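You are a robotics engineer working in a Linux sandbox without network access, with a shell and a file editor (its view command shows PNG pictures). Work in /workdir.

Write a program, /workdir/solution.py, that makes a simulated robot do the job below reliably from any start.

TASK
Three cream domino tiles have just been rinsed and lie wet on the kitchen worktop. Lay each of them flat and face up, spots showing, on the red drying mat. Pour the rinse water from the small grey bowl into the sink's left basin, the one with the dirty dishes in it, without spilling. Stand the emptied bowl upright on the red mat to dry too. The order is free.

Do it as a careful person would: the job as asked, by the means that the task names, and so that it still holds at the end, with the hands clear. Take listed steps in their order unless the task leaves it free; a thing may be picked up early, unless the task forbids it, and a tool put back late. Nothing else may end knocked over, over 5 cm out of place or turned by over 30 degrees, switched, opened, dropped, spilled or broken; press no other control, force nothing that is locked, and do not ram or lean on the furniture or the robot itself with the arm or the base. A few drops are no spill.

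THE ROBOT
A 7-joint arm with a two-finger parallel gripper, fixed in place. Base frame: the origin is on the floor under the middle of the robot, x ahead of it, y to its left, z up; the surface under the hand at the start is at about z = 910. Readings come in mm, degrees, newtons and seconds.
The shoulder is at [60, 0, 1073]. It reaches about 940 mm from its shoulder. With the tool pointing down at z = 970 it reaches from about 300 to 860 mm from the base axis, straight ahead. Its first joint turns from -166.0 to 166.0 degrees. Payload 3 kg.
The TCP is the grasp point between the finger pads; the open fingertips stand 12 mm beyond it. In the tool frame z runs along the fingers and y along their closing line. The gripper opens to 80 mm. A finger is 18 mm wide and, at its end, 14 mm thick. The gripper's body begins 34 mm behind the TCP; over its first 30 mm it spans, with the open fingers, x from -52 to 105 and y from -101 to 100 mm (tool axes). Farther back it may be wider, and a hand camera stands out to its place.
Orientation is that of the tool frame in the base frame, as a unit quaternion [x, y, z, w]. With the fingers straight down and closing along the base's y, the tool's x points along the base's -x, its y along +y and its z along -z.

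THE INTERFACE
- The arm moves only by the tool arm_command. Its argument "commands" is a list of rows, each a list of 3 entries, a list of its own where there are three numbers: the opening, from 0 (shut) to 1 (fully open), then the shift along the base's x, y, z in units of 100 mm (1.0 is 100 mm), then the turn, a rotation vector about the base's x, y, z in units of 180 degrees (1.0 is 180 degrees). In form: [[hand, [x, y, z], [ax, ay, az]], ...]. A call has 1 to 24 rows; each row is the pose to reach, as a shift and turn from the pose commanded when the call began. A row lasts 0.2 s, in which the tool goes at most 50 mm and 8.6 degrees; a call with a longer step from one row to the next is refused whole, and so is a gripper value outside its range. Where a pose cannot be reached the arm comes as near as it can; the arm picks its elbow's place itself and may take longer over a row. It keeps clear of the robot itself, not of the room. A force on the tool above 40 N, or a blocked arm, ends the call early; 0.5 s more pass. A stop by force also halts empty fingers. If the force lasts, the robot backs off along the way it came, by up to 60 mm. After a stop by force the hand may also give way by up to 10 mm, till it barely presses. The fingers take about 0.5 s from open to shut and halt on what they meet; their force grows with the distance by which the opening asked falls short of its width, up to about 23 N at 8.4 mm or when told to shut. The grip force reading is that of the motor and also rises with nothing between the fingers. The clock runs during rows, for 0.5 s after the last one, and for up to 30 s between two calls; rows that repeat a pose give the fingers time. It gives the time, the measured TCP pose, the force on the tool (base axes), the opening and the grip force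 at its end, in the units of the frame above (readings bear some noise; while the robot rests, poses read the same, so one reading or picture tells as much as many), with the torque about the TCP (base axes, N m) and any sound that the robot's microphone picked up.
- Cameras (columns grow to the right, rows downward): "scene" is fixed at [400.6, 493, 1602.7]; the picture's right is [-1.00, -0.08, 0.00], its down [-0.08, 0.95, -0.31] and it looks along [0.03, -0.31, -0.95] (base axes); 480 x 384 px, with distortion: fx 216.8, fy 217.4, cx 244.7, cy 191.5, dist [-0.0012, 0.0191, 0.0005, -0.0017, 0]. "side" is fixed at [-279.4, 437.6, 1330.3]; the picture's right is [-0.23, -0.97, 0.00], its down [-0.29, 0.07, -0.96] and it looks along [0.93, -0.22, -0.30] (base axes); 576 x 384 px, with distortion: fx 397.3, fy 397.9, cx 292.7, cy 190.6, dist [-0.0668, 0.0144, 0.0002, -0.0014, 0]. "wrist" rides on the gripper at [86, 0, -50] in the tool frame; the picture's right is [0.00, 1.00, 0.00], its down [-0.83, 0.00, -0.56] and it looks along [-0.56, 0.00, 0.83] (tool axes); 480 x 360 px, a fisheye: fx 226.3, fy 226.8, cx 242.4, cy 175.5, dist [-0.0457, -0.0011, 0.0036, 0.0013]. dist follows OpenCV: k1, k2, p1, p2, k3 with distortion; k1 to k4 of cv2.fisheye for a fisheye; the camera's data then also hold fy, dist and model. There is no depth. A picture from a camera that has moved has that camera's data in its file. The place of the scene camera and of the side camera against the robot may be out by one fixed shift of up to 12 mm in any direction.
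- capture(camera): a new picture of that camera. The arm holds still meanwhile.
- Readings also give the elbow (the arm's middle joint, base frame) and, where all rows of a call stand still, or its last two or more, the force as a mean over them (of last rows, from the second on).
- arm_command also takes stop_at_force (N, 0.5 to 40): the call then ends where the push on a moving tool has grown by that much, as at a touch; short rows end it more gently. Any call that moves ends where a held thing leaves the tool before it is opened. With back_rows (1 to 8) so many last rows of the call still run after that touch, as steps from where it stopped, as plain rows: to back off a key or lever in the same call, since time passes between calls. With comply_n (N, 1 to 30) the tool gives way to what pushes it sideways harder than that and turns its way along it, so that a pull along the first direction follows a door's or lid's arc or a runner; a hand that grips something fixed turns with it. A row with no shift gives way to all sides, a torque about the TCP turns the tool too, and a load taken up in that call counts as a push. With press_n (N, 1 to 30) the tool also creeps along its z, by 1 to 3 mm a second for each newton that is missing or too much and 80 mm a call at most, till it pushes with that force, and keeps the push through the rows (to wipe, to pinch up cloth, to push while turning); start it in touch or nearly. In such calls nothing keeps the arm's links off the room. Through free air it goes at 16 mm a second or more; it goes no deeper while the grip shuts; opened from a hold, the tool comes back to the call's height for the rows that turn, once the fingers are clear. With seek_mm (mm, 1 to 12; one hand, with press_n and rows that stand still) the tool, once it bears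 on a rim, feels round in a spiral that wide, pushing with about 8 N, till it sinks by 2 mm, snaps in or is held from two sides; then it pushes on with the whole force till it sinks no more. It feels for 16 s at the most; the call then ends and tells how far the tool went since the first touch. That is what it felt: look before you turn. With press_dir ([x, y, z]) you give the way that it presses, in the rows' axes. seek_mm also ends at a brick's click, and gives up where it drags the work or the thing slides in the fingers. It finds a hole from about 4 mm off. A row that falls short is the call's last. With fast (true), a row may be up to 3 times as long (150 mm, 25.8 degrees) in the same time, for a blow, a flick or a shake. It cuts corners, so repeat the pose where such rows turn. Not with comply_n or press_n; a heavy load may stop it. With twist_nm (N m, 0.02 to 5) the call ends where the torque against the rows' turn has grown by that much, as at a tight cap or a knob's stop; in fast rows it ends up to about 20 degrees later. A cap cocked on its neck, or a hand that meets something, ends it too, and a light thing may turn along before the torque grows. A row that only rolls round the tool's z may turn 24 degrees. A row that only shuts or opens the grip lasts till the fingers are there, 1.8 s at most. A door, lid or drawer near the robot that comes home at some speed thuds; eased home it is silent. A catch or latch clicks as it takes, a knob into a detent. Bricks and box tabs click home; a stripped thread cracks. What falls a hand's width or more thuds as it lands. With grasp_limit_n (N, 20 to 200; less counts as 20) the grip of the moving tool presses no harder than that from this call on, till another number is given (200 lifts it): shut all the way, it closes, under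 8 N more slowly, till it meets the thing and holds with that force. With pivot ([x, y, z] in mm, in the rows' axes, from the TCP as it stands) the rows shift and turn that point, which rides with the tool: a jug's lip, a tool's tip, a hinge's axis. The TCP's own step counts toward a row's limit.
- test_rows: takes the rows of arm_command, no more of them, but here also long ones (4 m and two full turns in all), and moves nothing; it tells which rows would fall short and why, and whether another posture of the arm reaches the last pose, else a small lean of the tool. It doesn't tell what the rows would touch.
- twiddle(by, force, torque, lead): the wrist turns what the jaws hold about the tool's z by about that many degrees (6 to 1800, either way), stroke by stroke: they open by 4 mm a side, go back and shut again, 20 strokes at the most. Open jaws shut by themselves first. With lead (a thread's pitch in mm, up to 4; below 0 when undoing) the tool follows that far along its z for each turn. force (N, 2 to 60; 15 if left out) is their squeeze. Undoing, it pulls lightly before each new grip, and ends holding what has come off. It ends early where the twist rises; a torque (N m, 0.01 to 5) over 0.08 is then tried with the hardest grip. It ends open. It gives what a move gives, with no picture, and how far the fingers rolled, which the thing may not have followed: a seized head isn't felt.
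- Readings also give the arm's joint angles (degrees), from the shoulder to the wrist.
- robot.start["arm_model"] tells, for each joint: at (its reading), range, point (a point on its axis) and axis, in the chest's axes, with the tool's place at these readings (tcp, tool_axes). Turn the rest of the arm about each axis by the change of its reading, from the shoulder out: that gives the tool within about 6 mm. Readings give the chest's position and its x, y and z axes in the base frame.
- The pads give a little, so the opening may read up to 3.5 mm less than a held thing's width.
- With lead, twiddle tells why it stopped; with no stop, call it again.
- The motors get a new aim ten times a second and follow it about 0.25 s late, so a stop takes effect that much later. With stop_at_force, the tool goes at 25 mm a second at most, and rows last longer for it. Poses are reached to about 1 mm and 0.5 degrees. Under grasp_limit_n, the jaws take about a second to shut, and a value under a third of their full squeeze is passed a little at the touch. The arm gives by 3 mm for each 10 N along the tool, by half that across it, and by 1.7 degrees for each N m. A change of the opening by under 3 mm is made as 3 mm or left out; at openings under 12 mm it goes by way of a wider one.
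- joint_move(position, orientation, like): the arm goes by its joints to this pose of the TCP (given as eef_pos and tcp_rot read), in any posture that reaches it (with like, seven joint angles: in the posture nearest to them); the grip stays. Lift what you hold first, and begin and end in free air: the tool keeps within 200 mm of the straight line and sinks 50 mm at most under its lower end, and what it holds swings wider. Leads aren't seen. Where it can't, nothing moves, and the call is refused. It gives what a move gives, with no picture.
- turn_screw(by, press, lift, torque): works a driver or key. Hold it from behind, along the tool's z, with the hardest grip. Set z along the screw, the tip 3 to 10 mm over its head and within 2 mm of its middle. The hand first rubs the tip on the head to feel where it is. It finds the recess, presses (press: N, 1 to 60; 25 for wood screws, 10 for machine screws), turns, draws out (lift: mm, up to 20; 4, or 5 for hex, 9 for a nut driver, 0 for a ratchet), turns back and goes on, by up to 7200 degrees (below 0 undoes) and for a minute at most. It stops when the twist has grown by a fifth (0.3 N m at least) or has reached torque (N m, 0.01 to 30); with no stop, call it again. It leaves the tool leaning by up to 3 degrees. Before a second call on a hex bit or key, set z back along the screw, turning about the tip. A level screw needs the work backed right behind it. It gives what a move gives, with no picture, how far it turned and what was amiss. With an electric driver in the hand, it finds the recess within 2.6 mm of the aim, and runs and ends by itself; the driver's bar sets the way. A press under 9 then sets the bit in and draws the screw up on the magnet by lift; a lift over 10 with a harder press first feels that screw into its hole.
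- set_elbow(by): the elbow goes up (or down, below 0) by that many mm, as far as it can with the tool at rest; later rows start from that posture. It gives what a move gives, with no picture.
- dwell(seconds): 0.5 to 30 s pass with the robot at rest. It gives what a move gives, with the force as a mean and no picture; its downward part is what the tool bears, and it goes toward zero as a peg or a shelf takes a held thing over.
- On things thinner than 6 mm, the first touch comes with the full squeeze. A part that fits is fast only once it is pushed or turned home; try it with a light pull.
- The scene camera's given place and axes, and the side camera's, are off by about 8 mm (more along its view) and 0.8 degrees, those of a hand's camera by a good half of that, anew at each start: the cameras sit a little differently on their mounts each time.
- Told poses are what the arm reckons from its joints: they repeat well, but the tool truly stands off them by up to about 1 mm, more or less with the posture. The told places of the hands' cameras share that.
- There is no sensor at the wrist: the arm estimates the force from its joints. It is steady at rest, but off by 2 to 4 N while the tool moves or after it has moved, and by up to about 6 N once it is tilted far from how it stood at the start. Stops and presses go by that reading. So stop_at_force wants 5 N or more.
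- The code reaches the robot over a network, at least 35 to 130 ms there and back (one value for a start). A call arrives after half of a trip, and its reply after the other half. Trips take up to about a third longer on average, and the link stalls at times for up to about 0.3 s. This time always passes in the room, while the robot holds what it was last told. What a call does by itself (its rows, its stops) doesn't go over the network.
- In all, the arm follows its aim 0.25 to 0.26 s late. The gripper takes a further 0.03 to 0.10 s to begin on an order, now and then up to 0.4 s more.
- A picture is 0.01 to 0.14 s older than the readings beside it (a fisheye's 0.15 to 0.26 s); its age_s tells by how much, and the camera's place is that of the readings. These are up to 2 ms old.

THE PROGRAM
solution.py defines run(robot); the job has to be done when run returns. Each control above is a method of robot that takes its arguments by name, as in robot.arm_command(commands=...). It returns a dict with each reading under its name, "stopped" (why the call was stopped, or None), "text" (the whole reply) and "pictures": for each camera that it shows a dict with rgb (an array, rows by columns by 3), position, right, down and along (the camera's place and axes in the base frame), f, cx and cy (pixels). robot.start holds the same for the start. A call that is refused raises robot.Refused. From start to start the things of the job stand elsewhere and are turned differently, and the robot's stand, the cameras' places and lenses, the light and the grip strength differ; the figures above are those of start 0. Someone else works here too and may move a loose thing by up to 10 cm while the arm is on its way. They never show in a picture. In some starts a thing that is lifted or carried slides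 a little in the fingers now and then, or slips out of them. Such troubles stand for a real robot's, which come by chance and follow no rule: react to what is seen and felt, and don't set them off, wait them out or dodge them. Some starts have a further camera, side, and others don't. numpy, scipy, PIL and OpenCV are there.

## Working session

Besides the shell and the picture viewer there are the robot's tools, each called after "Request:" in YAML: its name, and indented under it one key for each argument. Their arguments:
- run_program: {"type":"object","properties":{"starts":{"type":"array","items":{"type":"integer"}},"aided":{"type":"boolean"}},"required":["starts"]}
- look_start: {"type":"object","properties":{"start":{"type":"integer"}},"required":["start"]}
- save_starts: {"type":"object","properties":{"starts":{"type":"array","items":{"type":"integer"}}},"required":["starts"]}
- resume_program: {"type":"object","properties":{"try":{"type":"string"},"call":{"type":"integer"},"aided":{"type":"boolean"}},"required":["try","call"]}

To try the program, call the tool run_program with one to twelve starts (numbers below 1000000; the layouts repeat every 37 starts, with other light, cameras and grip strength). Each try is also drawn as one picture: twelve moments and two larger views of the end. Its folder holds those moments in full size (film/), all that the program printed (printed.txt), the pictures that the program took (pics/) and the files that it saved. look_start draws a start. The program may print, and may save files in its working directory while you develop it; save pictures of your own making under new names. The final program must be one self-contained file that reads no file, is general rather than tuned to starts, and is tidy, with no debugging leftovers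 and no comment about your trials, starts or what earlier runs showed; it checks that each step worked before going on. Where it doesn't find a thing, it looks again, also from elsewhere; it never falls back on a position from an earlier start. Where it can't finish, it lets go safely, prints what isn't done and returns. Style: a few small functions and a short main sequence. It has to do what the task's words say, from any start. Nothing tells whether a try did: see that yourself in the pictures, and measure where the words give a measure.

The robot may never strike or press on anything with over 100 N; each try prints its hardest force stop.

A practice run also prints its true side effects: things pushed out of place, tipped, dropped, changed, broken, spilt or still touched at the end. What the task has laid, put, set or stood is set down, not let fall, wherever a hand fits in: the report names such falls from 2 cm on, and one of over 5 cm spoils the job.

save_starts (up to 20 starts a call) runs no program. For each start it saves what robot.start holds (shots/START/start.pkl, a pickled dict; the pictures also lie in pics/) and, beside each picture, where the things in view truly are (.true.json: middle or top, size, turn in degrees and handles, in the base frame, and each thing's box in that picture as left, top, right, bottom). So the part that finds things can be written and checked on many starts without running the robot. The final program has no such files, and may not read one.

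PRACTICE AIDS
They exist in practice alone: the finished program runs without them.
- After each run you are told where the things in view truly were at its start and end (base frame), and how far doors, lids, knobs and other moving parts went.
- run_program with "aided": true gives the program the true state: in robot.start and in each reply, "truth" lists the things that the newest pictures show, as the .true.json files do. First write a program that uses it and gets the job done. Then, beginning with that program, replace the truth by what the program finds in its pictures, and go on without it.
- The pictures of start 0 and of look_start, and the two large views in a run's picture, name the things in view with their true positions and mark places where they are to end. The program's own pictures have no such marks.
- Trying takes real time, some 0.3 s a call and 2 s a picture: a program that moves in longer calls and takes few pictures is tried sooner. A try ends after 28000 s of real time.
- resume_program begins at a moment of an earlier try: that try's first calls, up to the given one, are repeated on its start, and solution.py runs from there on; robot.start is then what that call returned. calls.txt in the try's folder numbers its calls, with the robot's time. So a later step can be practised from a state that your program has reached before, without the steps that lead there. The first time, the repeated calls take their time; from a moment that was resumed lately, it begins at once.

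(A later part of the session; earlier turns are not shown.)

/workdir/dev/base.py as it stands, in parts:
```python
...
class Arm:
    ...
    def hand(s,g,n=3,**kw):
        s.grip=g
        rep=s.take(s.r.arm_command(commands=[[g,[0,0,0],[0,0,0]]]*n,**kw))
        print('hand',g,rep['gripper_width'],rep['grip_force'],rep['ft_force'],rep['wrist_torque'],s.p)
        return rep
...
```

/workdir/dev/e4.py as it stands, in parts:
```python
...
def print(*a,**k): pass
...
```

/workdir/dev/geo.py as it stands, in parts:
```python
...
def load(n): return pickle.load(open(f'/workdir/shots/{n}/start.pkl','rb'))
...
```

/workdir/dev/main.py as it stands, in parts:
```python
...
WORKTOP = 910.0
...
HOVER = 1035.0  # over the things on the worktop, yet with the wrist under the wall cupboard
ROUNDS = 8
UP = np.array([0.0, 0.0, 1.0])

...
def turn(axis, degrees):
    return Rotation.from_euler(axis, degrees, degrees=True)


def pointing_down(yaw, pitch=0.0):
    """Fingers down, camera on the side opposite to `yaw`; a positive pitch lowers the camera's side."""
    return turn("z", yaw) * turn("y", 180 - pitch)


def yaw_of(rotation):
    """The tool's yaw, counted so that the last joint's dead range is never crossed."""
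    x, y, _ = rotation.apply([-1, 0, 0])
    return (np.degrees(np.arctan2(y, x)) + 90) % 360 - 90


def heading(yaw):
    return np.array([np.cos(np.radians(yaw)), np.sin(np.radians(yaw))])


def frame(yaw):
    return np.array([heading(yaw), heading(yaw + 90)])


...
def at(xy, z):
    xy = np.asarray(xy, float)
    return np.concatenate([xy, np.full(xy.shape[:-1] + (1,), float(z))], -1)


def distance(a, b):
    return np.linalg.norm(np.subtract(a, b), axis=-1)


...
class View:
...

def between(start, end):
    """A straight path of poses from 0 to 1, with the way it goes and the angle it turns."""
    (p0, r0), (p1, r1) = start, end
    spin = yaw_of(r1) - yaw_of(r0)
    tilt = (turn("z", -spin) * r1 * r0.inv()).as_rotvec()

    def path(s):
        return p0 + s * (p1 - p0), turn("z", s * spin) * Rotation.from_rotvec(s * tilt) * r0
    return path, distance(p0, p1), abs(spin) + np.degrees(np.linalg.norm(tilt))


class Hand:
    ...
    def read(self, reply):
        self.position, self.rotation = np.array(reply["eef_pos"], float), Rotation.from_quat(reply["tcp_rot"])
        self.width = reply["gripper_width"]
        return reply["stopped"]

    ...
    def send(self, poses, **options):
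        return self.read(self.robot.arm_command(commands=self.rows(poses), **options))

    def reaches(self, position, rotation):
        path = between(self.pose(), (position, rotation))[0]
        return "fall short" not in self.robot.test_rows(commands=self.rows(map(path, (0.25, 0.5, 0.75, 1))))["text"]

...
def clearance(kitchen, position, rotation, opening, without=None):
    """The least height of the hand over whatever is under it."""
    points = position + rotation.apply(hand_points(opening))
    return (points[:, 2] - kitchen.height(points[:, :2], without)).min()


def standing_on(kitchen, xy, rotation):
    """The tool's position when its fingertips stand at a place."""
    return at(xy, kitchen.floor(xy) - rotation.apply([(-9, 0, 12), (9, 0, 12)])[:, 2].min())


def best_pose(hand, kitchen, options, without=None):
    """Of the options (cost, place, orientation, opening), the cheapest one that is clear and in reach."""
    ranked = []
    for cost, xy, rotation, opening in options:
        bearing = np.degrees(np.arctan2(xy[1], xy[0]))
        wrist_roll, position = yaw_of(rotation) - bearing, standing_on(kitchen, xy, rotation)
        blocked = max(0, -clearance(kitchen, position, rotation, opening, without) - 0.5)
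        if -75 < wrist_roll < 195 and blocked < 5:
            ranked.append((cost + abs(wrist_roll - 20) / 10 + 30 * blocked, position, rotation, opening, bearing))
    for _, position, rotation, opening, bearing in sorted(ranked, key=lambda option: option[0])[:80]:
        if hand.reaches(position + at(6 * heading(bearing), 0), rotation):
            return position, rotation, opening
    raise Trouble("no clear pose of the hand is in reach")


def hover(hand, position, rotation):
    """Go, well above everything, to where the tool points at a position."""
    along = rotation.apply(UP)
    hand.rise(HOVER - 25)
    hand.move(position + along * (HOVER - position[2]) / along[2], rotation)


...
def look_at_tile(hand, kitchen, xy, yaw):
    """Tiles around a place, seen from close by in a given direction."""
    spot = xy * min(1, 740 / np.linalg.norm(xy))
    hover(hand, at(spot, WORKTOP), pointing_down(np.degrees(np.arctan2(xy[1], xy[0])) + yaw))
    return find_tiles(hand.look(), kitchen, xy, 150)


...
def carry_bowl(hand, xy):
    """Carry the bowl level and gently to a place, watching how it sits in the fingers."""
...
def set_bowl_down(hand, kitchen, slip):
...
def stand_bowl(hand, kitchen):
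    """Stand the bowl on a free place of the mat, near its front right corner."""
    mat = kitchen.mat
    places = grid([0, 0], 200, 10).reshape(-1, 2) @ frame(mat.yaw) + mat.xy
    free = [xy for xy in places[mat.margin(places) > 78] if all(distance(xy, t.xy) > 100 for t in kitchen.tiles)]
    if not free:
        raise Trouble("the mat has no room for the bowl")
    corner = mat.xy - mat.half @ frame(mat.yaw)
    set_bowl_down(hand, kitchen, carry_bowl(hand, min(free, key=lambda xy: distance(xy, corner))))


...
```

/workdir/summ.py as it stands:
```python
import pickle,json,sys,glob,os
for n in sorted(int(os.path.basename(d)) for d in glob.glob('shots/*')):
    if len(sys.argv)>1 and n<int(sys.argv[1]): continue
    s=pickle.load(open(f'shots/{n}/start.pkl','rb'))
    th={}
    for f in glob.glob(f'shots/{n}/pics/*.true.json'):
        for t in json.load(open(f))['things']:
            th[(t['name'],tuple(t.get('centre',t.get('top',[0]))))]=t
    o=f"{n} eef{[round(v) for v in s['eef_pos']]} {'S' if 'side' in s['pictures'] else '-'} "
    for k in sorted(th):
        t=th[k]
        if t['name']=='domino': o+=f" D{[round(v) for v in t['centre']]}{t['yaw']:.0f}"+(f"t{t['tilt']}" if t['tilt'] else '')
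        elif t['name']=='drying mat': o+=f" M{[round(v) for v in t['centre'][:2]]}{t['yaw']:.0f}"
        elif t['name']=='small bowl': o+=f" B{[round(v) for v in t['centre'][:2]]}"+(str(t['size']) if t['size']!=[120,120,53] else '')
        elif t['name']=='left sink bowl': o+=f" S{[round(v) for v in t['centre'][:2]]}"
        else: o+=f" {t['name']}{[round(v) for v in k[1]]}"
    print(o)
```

```bash
cd /workdir/runs/006_start10; cat printed.txt; cut -c1-190 dev.txt | grep -v "capture" | sed -e 's/ d\[.*//' -e 's/ s\[.*//' -e 's/arm_command //' | cut -c1-150
```

```text
Looking again: a move fell short
Looking again: a move fell short
Looking again: a move fell short
Done.
   0.0 >> survey
   2.0 #1 n7 [439.5, 0.2, 1200.4] yaw0/tilt0 w 79.9 Fz 0.3 j [1, -32, 0, 131, 0, 81, 0]  
   4.8 #3 n11 [420.3, 259.9, 1199.2] yaw0/tilt0 w 79.9 Fz -0.9 j [10, -23, 22, 122, 8, 80, 28]  
   7.8 #5 n11 [329.8, 460.1, 1161.0] yaw45/tilt0 w 79.9 Fz 0.1 j [23, -6, 35, 111, 4, 74, 12]  
  11.4 #7 n15 [400.2, 400.1, 1129.4] yaw110/tilt0 w 79.9 Fz 0.6 j [23, -7, 26, 117, 3, 69, -63]  
  14.1 #9 n10 [229.7, 559.8, 1159.5] yaw70/tilt0 w 79.9 Fz 1.6 j [34, 5, 41, 100, -4, 76, 6]  
  14.1    calibrate [4.1, 3.4, 6.3, -0.2, -0.3, -0.3]
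  14.1    find_mat ([765.3, 348.4] [206.3, 161.7] -0.352)
  14.1    find_basin [656.8, -29.7]
  14.1    fit_bowl ([453.2, 277.7] 0.232)
  14.1    fit_bowl ([452.9, 278.7] 0.241)
  14.1    fit_bowl ([451.4, 279.2] 0.241)
  14.1    fit_bowl ([434.1, 390.5] 0.104)
  14.1    fit_bowl ([812.3, 607.9] 0.158)
  14.1 >> look_at_tile
  26.0 #11 n15 [572.5, 469.2, 1036.1] yaw39/tilt0 w 79.9 Fz 1.6 j [24, 30, 23, 84, -12, 68, 10]  
  26.0    kitchen bowl [451.4, 279.2] tiles (([490.3, 417.2] 88.8 0.301 0.925) ([488.3, 553.3] 89.8 0.305 0.872) ([692.8, 567.6] 84.9 0.296 0.888))
  26.0 >> pick_bowl
  29.5 #13 n13 [450.8, 201.9, 1034.6] yaw-1/tilt15 w 33.7 Fz 0.4 j [8, -19, 15, 146, 25, 49, 7]  
  29.5    fit_bowl ([452.5, 277.1] 0.248)
  29.5    fit_bowl ([452.6, 277.3] 0.248)
  31.6 #15 n7 [452.2, 212.2, 989.7] yaw-0/tilt15 w 33.7 Fz 0.6 j [9, -14, 16, 148, 27, 42, 6]  
  31.6    fit_bowl ([452.5, 279.1] 0.25)
  31.6    fit_bowl ([416.4, 339.3] 0.106)
  33.0 #17 n3 [452.6, 216.7, 978.4] yaw0/tilt15 w 33.7 Fz 1.4 j [10, -12, 17, 148, 26, 40, 6]  
  33.0    fit_bowl ([452.4, 279.2] 0.25)
  33.0    fit_bowl ([558.1, 398.4] 0.102)
  35.1 #19 n6 [451.3, 225.9, 946.6] yaw-0/tilt15 w 33.7 Fz 1.2 j [11, -7, 18, 149, 28, 34, 6]  
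  35.1    fit_bowl ([451.6, 277.0] 0.243)
  35.1    close_in_on_bowl True
  36.6 #21 n3 [451.8, 225.7, 947.1] yaw-1/tilt15 w 6.2 Fz 2.7 j [11, -7, 17, 149, 29, 34, 5]  
  36.6 >> pour
  36.6    measure_slip [2.9, -0.1, -0.8, -1.8]
  39.0 #23 n7 [451.9, 226.0, 991.8] yaw-0/tilt15 w 6.0 Fz -3.6 j [10, -13, 17, 147, 26, 41, 8]  
  39.0    measure_slip [6.4, -0.7, -0.6, -0.6]
  42.6 #25 n13 [501.0, 99.0, 992.2] yaw-0/tilt15 w 6.0 Fz -2.2 j [2, -11, 6, 144, 22, 46, -6]  
  42.6    measure_slip [6.5, -0.8, -0.4, -0.2]
  46.3 #27 n13 [550.9, -28.3, 992.1] yaw-0/tilt15 w 6.0 Fz -3.5 j [-5, -2, -2, 134, 19, 52, -19]  
  46.3    measure_slip [5.4, -0.0, -0.5, -0.6]
  49.9 #29 n13 [601.1, -154.6, 991.9] yaw-0/tilt15 w 6.0 Fz -1.2 j [-12, 10, -8, 117, 18, 59, -30]  
  49.9    measure_slip [6.1, -1.1, 1.2, -1.6]
  54.1 #31 n16 [601.2, -140.4, 1023.4] yaw-1/tilt20 w 6.0 Fz -2.5 j [-2, 4, -8, 123, -24, 53, 6]  
  59.3 #32 n23 [601.8, -91.0, 1044.6] yaw-0/tilt55 w 5.9 Fz -2.1 j [8, 7, -2, 121, -58, 74, 35]  
  63.1 #33 n16 [601.8, -33.4, 1055.8] yaw-0/tilt85 w 5.9 Fz -2.4 j [19, 18, 0, 116, -73, 100, 47]  
  65.5 #34 n9 [601.6, -33.6, 1055.2] yaw0/tilt85 w 5.9 Fz -1.6 j [19, 18, 0, 116, -73, 100, 47]  
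  65.5    measure_slip [6.6, -0.6, -0.1, -0.6]
  71.2 #36 n23 [601.1, -154.8, 991.4] yaw-0/tilt15 w 5.9 Fz 0.0 j [-12, 10, -8, 117, 18, 59, -30]  
  71.2 >> stand_bowl
  71.2    measure_slip [4.5, 0.0, 0.7, -3.0]
  75.5 #38 n17 [624.1, 29.4, 991.6] yaw-0/tilt15 w 5.9 Fz -2.3 j [-1, 8, 0, 121, 19, 52, -12]  
  75.5    measure_slip [6.0, -0.4, -0.7, -0.4]
  79.9 #40 n17 [644.0, 214.3, 991.6] yaw-0/tilt15 w 5.9 Fz -0.2 j [10, 15, 7, 112, 16, 49, 7]  
  79.9    measure_slip [6.4, -0.4, -0.7, -0.6]
  79.9 >> set_bowl_down
  82.1 #42 n6 [644.2, 214.1, 966.4] yaw-0/tilt15 w 5.9 Fz 1.3 j [10, 17, 7, 113, 17, 46, 6]  
  86.4 #43 n18 [644.4, 213.6, 950.9] yaw-0/tilt16 w 5.9 Fz 1.1 j [10, 19, 8, 114, 18, 44, 5] stopped in row 18: the force on the tool changed by as mu
  87.8 #44 n3 [643.9, 214.2, 950.9] yaw-0/tilt15 w 30.0 Fz 1.3 j [10, 19, 8, 114, 17, 44, 6]  
  90.4 #45 n10 [643.2, 193.7, 1027.9] yaw-0/tilt15 w 30.0 Fz -0.4 j [9, 12, 7, 111, 16, 54, 6]  
  90.4    fit_bowl ([643.0, 263.8] 0.25)
  90.4 >> pick_tile
  90.4    best_pose ([692.8, 567.6, 924.4] yaw85/tilt21 44)
  94.3 #53 n13 [665.8, 359.1, 1031.3] yaw41/tilt13 w 44.0 Fz 0.9 j [16, 26, 14, 93, 5, 54, -16]  
  97.5 #54 n13 [689.7, 525.8, 1034.6] yaw85/tilt21 w 44.0 Fz 0.4 j [24, 50, 23, 55, -2, 62, -47]  
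  97.5    find_again (([693.7, 568.8] 85 0.303 0.925) False)
 100.1 #56 n8 [693.4, 568.8, 940.8] yaw85/tilt21 w 44.0 Fz 1.1 j [31, 66, 21, 40, -4, 60, -46]  
 100.1    find_again (([693.4, 567.7] 85.1 0.249 0.845) False)
 101.8 #58 n4 [693.3, 567.7, 929.7] yaw85/tilt21 w 44.0 Fz 1.7 j [30, 66, 21, 41, -4, 59, -47]  
 103.8 #59 n7 [693.5, 567.5, 924.7] yaw85/tilt21 w 43.5 Fz 5.2 j [30, 67, 21, 42, -4, 58, -47]  
 105.4 #60 n3 [693.5, 567.2, 924.7] yaw85/tilt21 w 43.8 Fz 2.9 j [30, 66, 21, 42, -4, 58, -47] stopped in row 3: the force on the tool changed by as m
 106.5 #61 n3 [693.5, 567.5, 924.7] yaw85/tilt21 w 44.0 Fz 1.9 j [30, 66, 21, 42, -4, 58, -47]  
 107.9 #62 n3 [693.4, 567.5, 924.7] yaw85/tilt21 w 23.2 Fz 1.4 j [30, 66, 21, 42, -4, 58, -47]  
 107.9 >> lay_tile
 109.5 #63 n5 [693.3, 566.5, 954.7] yaw85/tilt21 w 23.2 Fz 0.2 j [30, 65, 21, 41, -4, 61, -46]  
 109.5    best_pose ([609.7, 461.0, 928.4] yaw90/tilt21 39.2)
 111.8 #65 n8 [610.1, 461.4, 954.6] yaw89/tilt21 w 23.2 Fz 0.4 j [13, 34, 29, 97, 3, 40, -56]  
 113.2 #66 n4 [609.4, 461.6, 937.3] yaw90/tilt21 w 23.2 Fz 2.6 j [13, 35, 28, 98, 2, 38, -56]  
 115.8 #67 n10 [609.7, 461.3, 928.6] yaw90/tilt21 w 23.2 Fz 7.0 j [14, 36, 28, 98, 2, 37, -56]  
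 117.3 #68 n3 [609.7, 461.1, 928.7] yaw90/tilt21 w 23.2 Fz 1.6 j [13, 36, 28, 98, 2, 37, -56] stopped in row 3: the force on the tool changed by as mu
 118.7 #69 n3 [609.6, 461.1, 928.7] yaw90/tilt21 w 39.2 Fz 0.4 j [13, 36, 28, 98, 2, 37, -56]  
 120.5 #70 n6 [609.8, 439.5, 983.7] yaw90/tilt21 w 39.2 Fz 0.7 j [10, 30, 30, 100, 4, 42, -58]  
 120.5    find_again (([610.0, 461.6] 89.4 0.394 0.889) False)
 120.5 >> pick_tile
 120.5    best_pose ([490.3, 417.2, 923.6] yaw89/tilt12 44)
 122.3 #73 n4 [609.5, 439.7, 1010.3] yaw90/tilt21 w 44.2 Fz -0.9 j [9, 28, 30, 98, 5, 45, -57]  
 124.7 #74 n9 [491.0, 440.7, 1034.6] yaw89/tilt12 w 44.2 Fz 1.8 j [26, 21, 25, 97, -17, 75, -33]  
 124.7    find_again (([490.8, 417.3] 88.7 0.305 0.892) False)
 127.4 #76 n8 [490.4, 417.2, 939.6] yaw89/tilt12 w 44.2 Fz 2.3 j [25, 24, 24, 107, -20, 62, -31]  
 127.4    find_again (([490.8, 416.8] 88.9 0.204 0.842) False)
 129.3 #78 n4 [491.2, 417.3, 928.7] yaw89/tilt12 w 44.2 Fz 1.1 j [25, 25, 23, 107, -20, 61, -30]  
 131.3 #79 n7 [491.3, 417.0, 924.0] yaw89/tilt12 w 44.1 Fz 3.1 j [25, 25, 23, 107, -20, 60, -30] stopped in row 7: the force on the tool changed by as
 132.5 #80 n3 [491.5, 417.0, 925.1] yaw89/tilt12 w 44.2 Fz 1.2 j [25, 25, 23, 107, -20, 60, -30]  
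 133.9 #81 n3 [491.4, 417.0, 925.0] yaw89/tilt12 w 23.2 Fz 1.2 j [25, 25, 23, 107, -20, 60, -30]  
 133.9 >> lay_tile
 135.4 #82 n5 [491.4, 416.9, 954.7] yaw89/tilt12 w 23.2 Fz -0.1 j [24, 23, 24, 106, -19, 64, -31]  
 135.4    best_pose ([674.7, 460.6, 927.6] yaw90/tilt12 39.2)
 138.4 #84 n11 [674.1, 460.6, 954.3] yaw90/tilt12 w 23.2 Fz 1.3 j [33, 62, 17, 39, -23, 89, -46]  
 139.8 #85 n4 [674.5, 460.2, 937.1] yaw90/tilt12 w 23.2 Fz 0.7 j [32, 60, 17, 44, -24, 85, -45]  
 142.7 #86 n10 [674.5, 460.5, 928.7] yaw90/tilt12 w 23.2 Fz 2.3 j [32, 61, 17, 44, -24, 84, -44] stopped in row 10: the force on the tool changed by a
 144.1 #87 n3 [674.5, 460.5, 928.7] yaw90/tilt12 w 39.2 Fz 1.5 j [32, 61, 17, 45, -24, 84, -44]  
 145.7 #88 n6 [672.8, 468.2, 966.5] yaw89/tilt12 w 39.2 Fz 0.2 j [37, 70, 14, 22, -21, 97, -48]  {'out of reach, approached as far as the arm can': 'r
 146.7 #89 n5 [672.4, 466.8, 980.1] yaw90/tilt12 w 39.2 Fz 0.3 j [36, 66, 12, 26, -20, 96, -48]  {'out of reach, approached as far as the arm can': 'r
 147.7 #90 n4 [670.1, 466.0, 993.8] yaw89/tilt12 w 39.2 Fz 0.5 j [38, 64, 8, 27, -16, 96, -48]  {'out of reach, approached as far as the arm can': 'ro
 149.6 #91 n4 [669.1, 463.9, 1010.7] yaw89/tilt11 w 39.2 Fz 1.1 j [38, 65, 7, 24, -15, 98, -49]  
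 149.6 >> survey
 153.8 #92 n18 [250.3, 584.9, 1160.0] yaw70/tilt0 w 79.9 Fz 0.2 j [60, 10, 13, 93, -2, 78, 3]  
 156.6 #94 n10 [419.1, 423.8, 1129.4] yaw110/tilt0 w 79.9 Fz 0.8 j [45, -1, 5, 111, 0, 70, -60]  
 160.3 #96 n15 [348.4, 483.2, 1159.8] yaw45/tilt0 w 79.9 Fz 0.4 j [48, 0, 11, 105, 0, 75, 14]  
 163.2 #98 n11 [439.0, 282.9, 1200.9] yaw0/tilt0 w 79.9 Fz 0.4 j [39, -16, -2, 117, 0, 79, 37]  
 166.1 #100 n11 [459.1, 23.3, 1199.8] yaw0/tilt0 w 79.9 Fz 0.9 j [28, -31, -19, 128, -10, 81, 13]  
 166.1    find_mat ([766.0, 348.0] [206.0, 162.0] -0)
 166.1    fit_bowl ([817.1, 602.8] 0.167)
 166.1    fit_bowl ([284.0, 343.0] 0.112)
 166.1    fit_bowl ([640.6, 267.0] 0.247)
 166.1    fit_bowl ([640.2, 264.7] 0.25)
 166.1    fit_bowl ([847.6, 560.1] 0.154)
 166.1    kitchen bowl [640.2, 264.7] tiles (([608.1, 462.3] 89 0.389 0.928) ([672.2, 460.1] 90 0.384 0.886) ([488.3, 553.4] 89.6 0.305 0.887))
 166.1 >> pick_tile
 166.1    best_pose ([488.3, 553.4, 922.0] yaw90/tilt0 44)
 177.0 #103 n21 [488.1, 553.6, 1034.8] yaw89/tilt0 w 44.0 Fz 0.9 j [54, 29, -3, 83, 1, 68, -38]  
 177.0    find_again (([488.3, 554.3] 89.9 0.31 0.903) False)
 179.6 #105 n8 [488.7, 553.8, 938.2] yaw90/tilt0 w 44.0 Fz 2.1 j [54, 34, -2, 89, 1, 57, -38]  
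 179.6    find_again (([488.3, 553.5] 89.8 0.3 0.869) False)
 181.3 #107 n4 [488.3, 553.8, 926.4] yaw90/tilt0 w 44.0 Fz 1.5 j [54, 35, -2, 89, 1, 56, -38]  
 183.6 #108 n6 [488.4, 553.3, 922.2] yaw90/tilt0 w 44.0 Fz 1.7 j [54, 36, -2, 90, 1, 55, -38] stopped in row 6: the force on the tool changed by as mu
 184.7 #109 n3 [487.6, 554.1, 923.3] yaw90/tilt0 w 44.0 Fz 1.6 j [54, 35, -2, 90, 1, 55, -38]  
 186.1 #110 n3 [488.1, 553.6, 923.3] yaw90/tilt0 w 23.2 Fz 0.4 j [53, 35, -1, 90, 1, 55, -38]  
 186.1 >> lay_tile
 187.7 #111 n5 [488.3, 553.7, 953.1] yaw90/tilt0 w 23.2 Fz -1.6 j [53, 33, -1, 88, 1, 58, -38]  
 187.7    best_pose ([805.0, 265.0, 926.0] yaw180/tilt0 39.2)
 196.2 #148 n23 [804.3, 264.7, 954.2] yaw180/tilt0 w 23.2 Fz 1.1 j [15, 57, 9, 47, -8, 76, -158]  
 197.8 #149 n5 [805.6, 265.1, 935.1] yaw180/tilt0 w 23.2 Fz 0.0 j [15, 59, 9, 48, -8, 74, -158]  
 200.4 #150 n10 [805.7, 265.0, 927.1] yaw180/tilt0 w 23.2 Fz 3.4 j [15, 59, 9, 48, -8, 74, -158] stopped in row 10: the force on the tool changed by a
 201.8 #151 n3 [805.7, 265.1, 927.1] yaw180/tilt0 w 39.3 Fz 2.6 j [15, 59, 9, 48, -8, 74, -158]  
 203.6 #152 n6 [804.7, 265.6, 985.8] yaw180/tilt0 w 39.3 Fz 0.5 j [16, 58, 10, 41, -8, 82, -158]  
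 203.6    find_again (([804.8, 264.7] 0.141 0.409 0.893) False)
 205.3 #154 n4 [804.6, 265.3, 1010.0] yaw180/tilt0 w 39.3 Fz -0.5 j [16, 60, 9, 33, -8, 87, -159]  
 205.3 >> survey
 210.1 #155 n20 [607.7, 131.0, 1105.2] yaw90/tilt0 w 79.9 Fz -0.2 j [13, 1, 0, 112, 0, 67, -77]  
 214.7 #156 n20 [409.7, -4.4, 1200.1] yaw0/tilt0 w 79.9 Fz 1.0 j [-1, -38, 0, 135, 0, 83, -1]  
 217.6 #158 n11 [390.8, 256.3, 1199.7] yaw-0/tilt0 w 79.9 Fz 0.1 j [8, -29, 24, 126, 12, 81, 28]  
 220.5 #160 n11 [300.3, 455.4, 1159.6] yaw45/tilt0 w 79.9 Fz 1.2 j [20, -11, 39, 115, 7, 74, 12]  
 224.2 #162 n15 [370.2, 395.5, 1130.9] yaw110/tilt0 w 79.9 Fz 1.5 j [23, -11, 27, 121, 6, 69, -63]  
 226.8 #164 n10 [199.8, 556.3, 1160.1] yaw70/tilt0 w 79.9 Fz 1.3 j [32, 3, 45, 103, -2, 75, 7]  
 226.8    find_mat ([765.0, 349.0] [207.0, 161.0] 0)
 226.8    fit_bowl ([837.3, 550.3] 0.146)
 226.8    fit_bowl ([641.4, 265.5] 0.249)
 226.8    fit_bowl ([639.2, 265.9] 0.247)
 226.8    fit_bowl ([252.2, 330.2] 0.116)
 226.8    fit_bowl ([809.9, 603.1] 0.156)
 226.8 >> look_at_tile
 237.2 #166 n18 [611.2, 417.5, 1034.3] yaw34/tilt0 w 79.9 Fz 1.5 j [17, 30, 26, 85, -13, 68, 10]  
 237.2 >> look_at_tile
 241.4 #168 n16 [610.4, 418.1, 1035.5] yaw104/tilt0 w 79.9 Fz 0.1 j [9, 32, 36, 85, -19, 69, -56]  
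 241.4 >> look_at_tile
 246.1 #170 n19 [703.4, 231.5, 1034.4] yaw18/tilt0 w 79.9 Fz 2.0 j [5, 27, 18, 88, -9, 66, 7]  
 246.1    kitchen bowl [641.4, 265.5] tiles (([609.6, 462.3] 89.3 0.408 0.921) ([674.2, 459.8] 89.9 0.399 0.91) ([802.6, 263.8] -0.114 0.395 0.877))
```

```bash
cd /workdir; python3 - <<'E'
import pickle,glob,numpy as np
for s in (0,7,13):
    d=pickle.load(open(f'shots/{s}/start.pkl','rb'))
    m=d['arm_model']
    if s==0: print(m)
    print(s,d['chest position'],d['eef_pos'])
E
python3 summ.py | cut -c1-200
```

```text
{'at': [56.87, -19.56, 1.91, 117.79, 0.71, 81.74, 58.57], 'range': [[-164.0, 164.0], [-99.0, 99.0], [-164.0, 164.0], [6.0, 174.0], [-164.0, 164.0], [-33.0, 179.0], [-209.0, 119.0]], 'point': [[60.0, 0.0, 0.0], [60.0, 0.0, 0.0], [2.2, -88.6, 297.8], [42.3, -22.0, 325.4], [245.8, 312.9, 351.9], [245.8, 312.9, 351.9], [291.6, 388.1, 245.0]], 'axis': [[0.0, 0.0, 1.0], [-0.8375, 0.5465, 0.0], [-0.1829, -0.2803, 0.9423], [-0.8542, 0.5198, -0.0112], [0.5158, 0.8446, -0.1434], [-0.8533, 0.5214, 0.0011], [-0.0008, 0.0008, -1.0]], 'slides': [False, False, False, False, False, False, False], 'tcp': [291.5, 388.2, 145.0], 'tool_axes': [[-1.0, -0.0001, 0.0008], [-0.0001, 1.0, 0.0008], [-0.0008, 0.0008, -1.0]]}
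0 [0.0, -0.1, 1073.1] [291.5, 388.0, 1218.2]
7 [-0.0, 0.1, 1072.8] [358.5, 283.8, 1266.1]
13 [0.0, -0.1, 1073.0] [393.0, 189.9, 1232.5]
0 eef[292, 388, 1218] S  D[414, 393, 914]45 D[455, 644, 914]-167 D[489, 505, 914]180 M[770, 300]180 S[665, -80] B[445, 257]
1 eef[208, 520, 1221] S  D[422, 402, 914]24 D[489, 505, 914]-180 D[670, 544, 914]79 M[770, 300]-180 juice jug[150, 803, 970] S[665, -80] B[428, 204]
2 eef[335, 362, 1223] S  D[402, 655, 914]-37 D[415, 376, 914]148 D[489, 505, 914]180 M[770, 300]180 S[665, -80] B[440, 221]
3 eef[321, 248, 1245] S  D[350, 397, 914]72 D[439, 505, 914]180 D[510, 539, 914]5 M[720, 300]180 S[615, -80] B[403, 292]
4 eef[156, 478, 1243] S  D[331, 439, 914]-1 D[352, 605, 914]-150 D[439, 505, 914]180 M[720, 300]180 juice jug[100, 803, 970] S[615, -80] B[408, 211]
5 eef[389, -44, 1213] S  D[439, 555, 914]-180 D[468, 483, 914]124 D[487, 650, 914]-142 M[720, 350]-180 faucet spout[740, -317, 1191] S[615, -30] B[406, 313]
6 eef[490, 197, 1189] S  D[262, 715, 914]-90 D[439, 555, 914]-180 D[469, 493, 914]-47 M[720, 350]-180 S[615, -30] B[414, 286]
7 eef[358, 284, 1266] S  D[380, 578, 914]-75 D[435, 327, 914]55 D[489, 455, 914]-180 M[770, 250]-180 S[665, -130] B[469, 201]
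8 eef[448, 52, 1214] S  D[203, 595, 914]102 D[354, 406, 914]164 D[439, 505, 914]-180 M[720, 300]-180 S[615, -80] B[402, 210]
9 eef[78, 396, 1285] S  D[187, 770, 914]-173 D[389, 655, 914]180 D[416, 490, 914]80 M[670, 450]180 S[565, 70] B[330, 341]
10 eef[373, -53, 1277] S  D[489, 555, 914]-180 D[491, 418, 914]179 D[694, 570, 914]-5 M[770, 350]-180 S[665, -30] B[453, 279]
11 eef[287, 268, 1206] S  D[363, 418, 914]34 D[389, 505, 914]180 D[457, 613, 914]73 M[670, 300]180 S[565, -80] B[333, 221]
12 eef[516, 86, 1275] S  D[275, 600, 914]-143 D[439, 505, 914]180 D[472, 391, 914]-158 M[720, 300]180 S[615, -80] B[379, 207]
13 eef[393, 190, 1232] S  D[351, 688, 914]1 D[439, 555, 914]-180 D[445, 418, 914]147 M[720, 350]-180 S[615, -30] B[429, 250]
14 eef[445, 30, 1201] S  D[291, 677, 914]10 D[364, 389, 914]46 D[389, 455, 914]180 M[670, 250]180 S[565, -130] B[348, 197]
15 eef[165, 534, 1222] S  D[405, 556, 914]91 D[422, 322, 914]-39 D[439, 505, 914]180 M[720, 300]180 juice jug[100, 803, 970] S[615, -80] B[432, 221]
16 eef[435, 47, 1282] S  D[363, 727, 914]-17 D[439, 505, 914]-180 D[468, 436, 914]-156 M[720, 300]-180 S[615, -80] B[416, 290]
17 eef[407, -2, 1286] S  D[373, 531, 914]-158 D[439, 505, 914]180 D[469, 436, 914]-67 M[720, 300]180 S[615, -80] B[387, 226]
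18 eef[239, 301, 1289] S  D[345, 491, 914]-40 D[380, 639, 914]52 D[439, 555, 914]180 M[720, 350]180 S[615, -30] B[394, 300]
19 eef[408, 211, 1187] S  disposal switch[347, 340, 767] D[439, 505, 914]180 D[447, 324, 914]-81 D[663, 556, 914]-10 M[720, 300]180 S[615, -80] B[393, 207]
```

```bash
cd /workdir/dev; python3 - <<'E'
s=open('main.py').read()
def rep(a,b):
    global s
    assert s.count(a)==1,(s.count(a),a)
    s=s.replace(a,b)
rep('''ROUNDS = 8
''','''SHOULDER = np.array([60.0, 0.0, 1073.0])
REACH = 714.0  # from the shoulder to the wrist, the elbow a little bent
ROUNDS = 8
''')
rep('''def between(start, end):
    """A straight path of poses from 0 to 1, with the way it goes and the angle it turns."""
''','''def stretch(position, rotation):
    """The least distance from the shoulder to the wrist that this pose of the tool allows."""
    along = rotation.apply(UP)
    way = position - 207 * along - SHOULDER
    return np.hypot(way @ along, np.linalg.norm(np.cross(way, along)) - 88)


def within_reach(position, rotation):
    """The pose, drawn towards the shoulder if it lies too far out."""
    inward = (SHOULDER - position)[:2] / distance(SHOULDER[:2], position[:2])
    return position + at(inward * max(0, stretch(position, rotation) - REACH), 0), rotation


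def between(start, end):
    """A straight path of poses from 0 to 1, with the way it goes and the angle it turns."""
''')
rep('''        return p0 + s * (p1 - p0), turn("z", s * spin) * Rotation.from_rotvec(s * tilt) * r0
''','''        return within_reach(p0 + s * (p1 - p0), turn("z", s * spin) * Rotation.from_rotvec(s * tilt) * r0)
''')
rep('''        bearing = np.degrees(np.arctan2(xy[1], xy[0]))
        wrist_roll, position = yaw_of(rotation) - bearing, standing_on(kitchen, xy, rotation)
        blocked = max(0, -clearance(kitchen, position, rotation, opening, without) - 0.5)
        if -75 < wrist_roll < 195 and blocked < 5:
            ranked.append((cost + abs(wrist_roll - 20) / 10 + 30 * blocked, position, rotation, opening, bearing))
    for _, position, rotation, opening, bearing in sorted(ranked, key=lambda option: option[0])[:80]:
        if hand.reaches(position + at(6 * heading(bearing), 0), rotation):
''','''        position, wrist_roll = standing_on(kitchen, xy, rotation), yaw_of(rotation) - bearing(xy)
        spare = REACH - stretch(position + 15 * UP, rotation)
        blocked = max(0, -clearance(kitchen, position, rotation, opening, without) - 0.5)
        if -75 < wrist_roll < 195 and spare > 0 and blocked < 5:
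            cost += abs(wrist_roll - 20) / 10 + max(0, 30 - spare) + 30 * blocked
            ranked.append((cost, position, rotation, opening))
    for _, position, rotation, opening in sorted(ranked, key=lambda option: option[0])[:40]:
        if hand.reaches(position, rotation):
''')
rep('''def frame(yaw):
''','''def bearing(xy):
    return np.degrees(np.arctan2(xy[1], xy[0]))


def frame(yaw):
''')
rep('''    x, y, _ = rotation.apply([-1, 0, 0])
    return (np.degrees(np.arctan2(y, x)) + 90) % 360 - 90
''','''    return (bearing(rotation.apply([-1, 0, 0])) + 90) % 360 - 90
''')
rep('''    spot = xy * min(1, 740 / np.linalg.norm(xy))
    hover(hand, at(spot, WORKTOP), pointing_down(np.degrees(np.arctan2(xy[1], xy[0])) + yaw))
''','''    hover(hand, at(xy, WORKTOP), pointing_down(bearing(xy) + yaw))
''')
rep('''    """Stand the bowl on a free place of the mat, near its front right corner."""''','''    """Stand the bowl on a free place of the mat, towards the middle of its right edge."""''')
rep('''    corner = mat.xy - mat.half @ frame(mat.yaw)
    set_bowl_down(hand, kitchen, carry_bowl(hand, min(free, key=lambda xy: distance(xy, corner))))
''','''    wanted = mat.xy - (70, mat.half[1]) @ frame(mat.yaw)
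    set_bowl_down(hand, kitchen, carry_bowl(hand, min(free, key=lambda xy: distance(xy, wanted))))
''')
open('main.py','w').write(s)
E
cat main.py wrap.py > ../solution.py; python3 -c "import sys;sys.path.insert(0,'..');import solution" ; rm -f dev.txt; grep -n "capture" ../runs/006_start0/dev.txt | sed -n 8,12p | cut -c1-200; python3 -c "
import pickle;p=pickle.load(open('/workdir/runs/006_start0/pics.pkl','rb'));print(p[12]['by'],p[12]['truth'])" | cut -c1-1500
```

```text
31:  29.7 #16 capture d[414, 393, 914]y45t0 d[489, 505, 914]y180t0 d[455, 644, 914]y-167t0 s[445, 257, 937]y-44t0
35:  31.5 #18 capture d[414, 393, 914]y45t0 d[489, 505, 914]y180t0 d[455, 644, 914]y-167t0 s[445, 257, 937]y-44t0
40:  33.0 #20 capture d[414, 393, 914]y45t0 d[489, 505, 914]y180t0 d[455, 644, 914]y-167t0 s[445, 256, 937]y-45t0
43:  35.3 #22 capture d[414, 393, 914]y45t0 d[489, 505, 914]y180t0 d[455, 644, 914]y-167t0 s[446, 255, 977]y-45t2
46:  39.1 #24 capture d[414, 393, 914]y45t0 d[489, 505, 914]y180t0 d[455, 644, 914]y-167t0 s[499, 121, 977]y-45t2
['measure_slip', 'g'] [{'name': 'domino', 'centre': [414.0, 393.0, 914.0], 'size': [24.0, 48.0, 8.0], 'yaw': 45.0, 'tilt': 0, 'foot_top_z': [910.0, 918.0]}, {'name': 'drying mat', 'centre': [770.0, 300.0, 912.0], 'size': [420.0, 330.0, 4.0], 'yaw': 180.0, 'tilt': 0, 'foot_top_z': [910.0, 914.0]}, {'name': 'domino', 'centre': [489.0, 505.0, 914.0], 'size': [24.0, 48.0, 8.0], 'yaw': 180.0, 'tilt': 0, 'foot_top_z': [910.0, 918.0]}, {'name': 'domino', 'centre': [455.0, 644.0, 914.0], 'size': [24.0, 48.0, 8.0], 'yaw': -167.0, 'tilt': 0, 'foot_top_z': [910.0, 918.0]}, {'name': 'small bowl', 'centre': [552.0, -13.0, 978.0], 'size': [120.0, 120.0, 53.0], 'yaw': -45.0, 'tilt': 0, 'foot_top_z': [950.0, 1005.0]}, {'name': 'left sink bowl', 'centre': [665.0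, -80.0, 810.0], 'size': [376.0, 380.0, 200.0], 'yaw': -90.0, 'tilt': 0, 'foot_top_z': [710.0, 910.0]}, {'name': 'cereal bowl', 'centre': [565.0, 10.0, 754.0], 'size': [150.0, 150.0, 63.0], 'yaw': 180.0, 'tilt': 0, 'foot_top_z': [722.0, 785.0]}, {'name': 'side plate', 'centre': [735.0, 5.0, 734.0], 'size': [180.0, 180.0, 24.0], 'yaw': 180.0, 'tilt': 0, 'foot_top_z': [722.0, 746.0]}, {'name': 'mug', 'centre': [742.0, -184.0, 770.0], 'size': [119.0, 80.0, 96.0], 'yaw': 160.0, 'tilt': 0, 'foot_top_z': [722.0, 818.0], 'handles': [[693.0, -166.0, 777.0]]}, {'name': 'faucet spout', 'centre': [789.0, -368.0, 1191.0], 'handles': [[780.0, -375.0, 1290.0]], 'moves': 'turns', 'axis': [0.0, 0.0, 1.0], 'pivot': [890.0, -280.0, 985.0], 'now': 41.0, 
```

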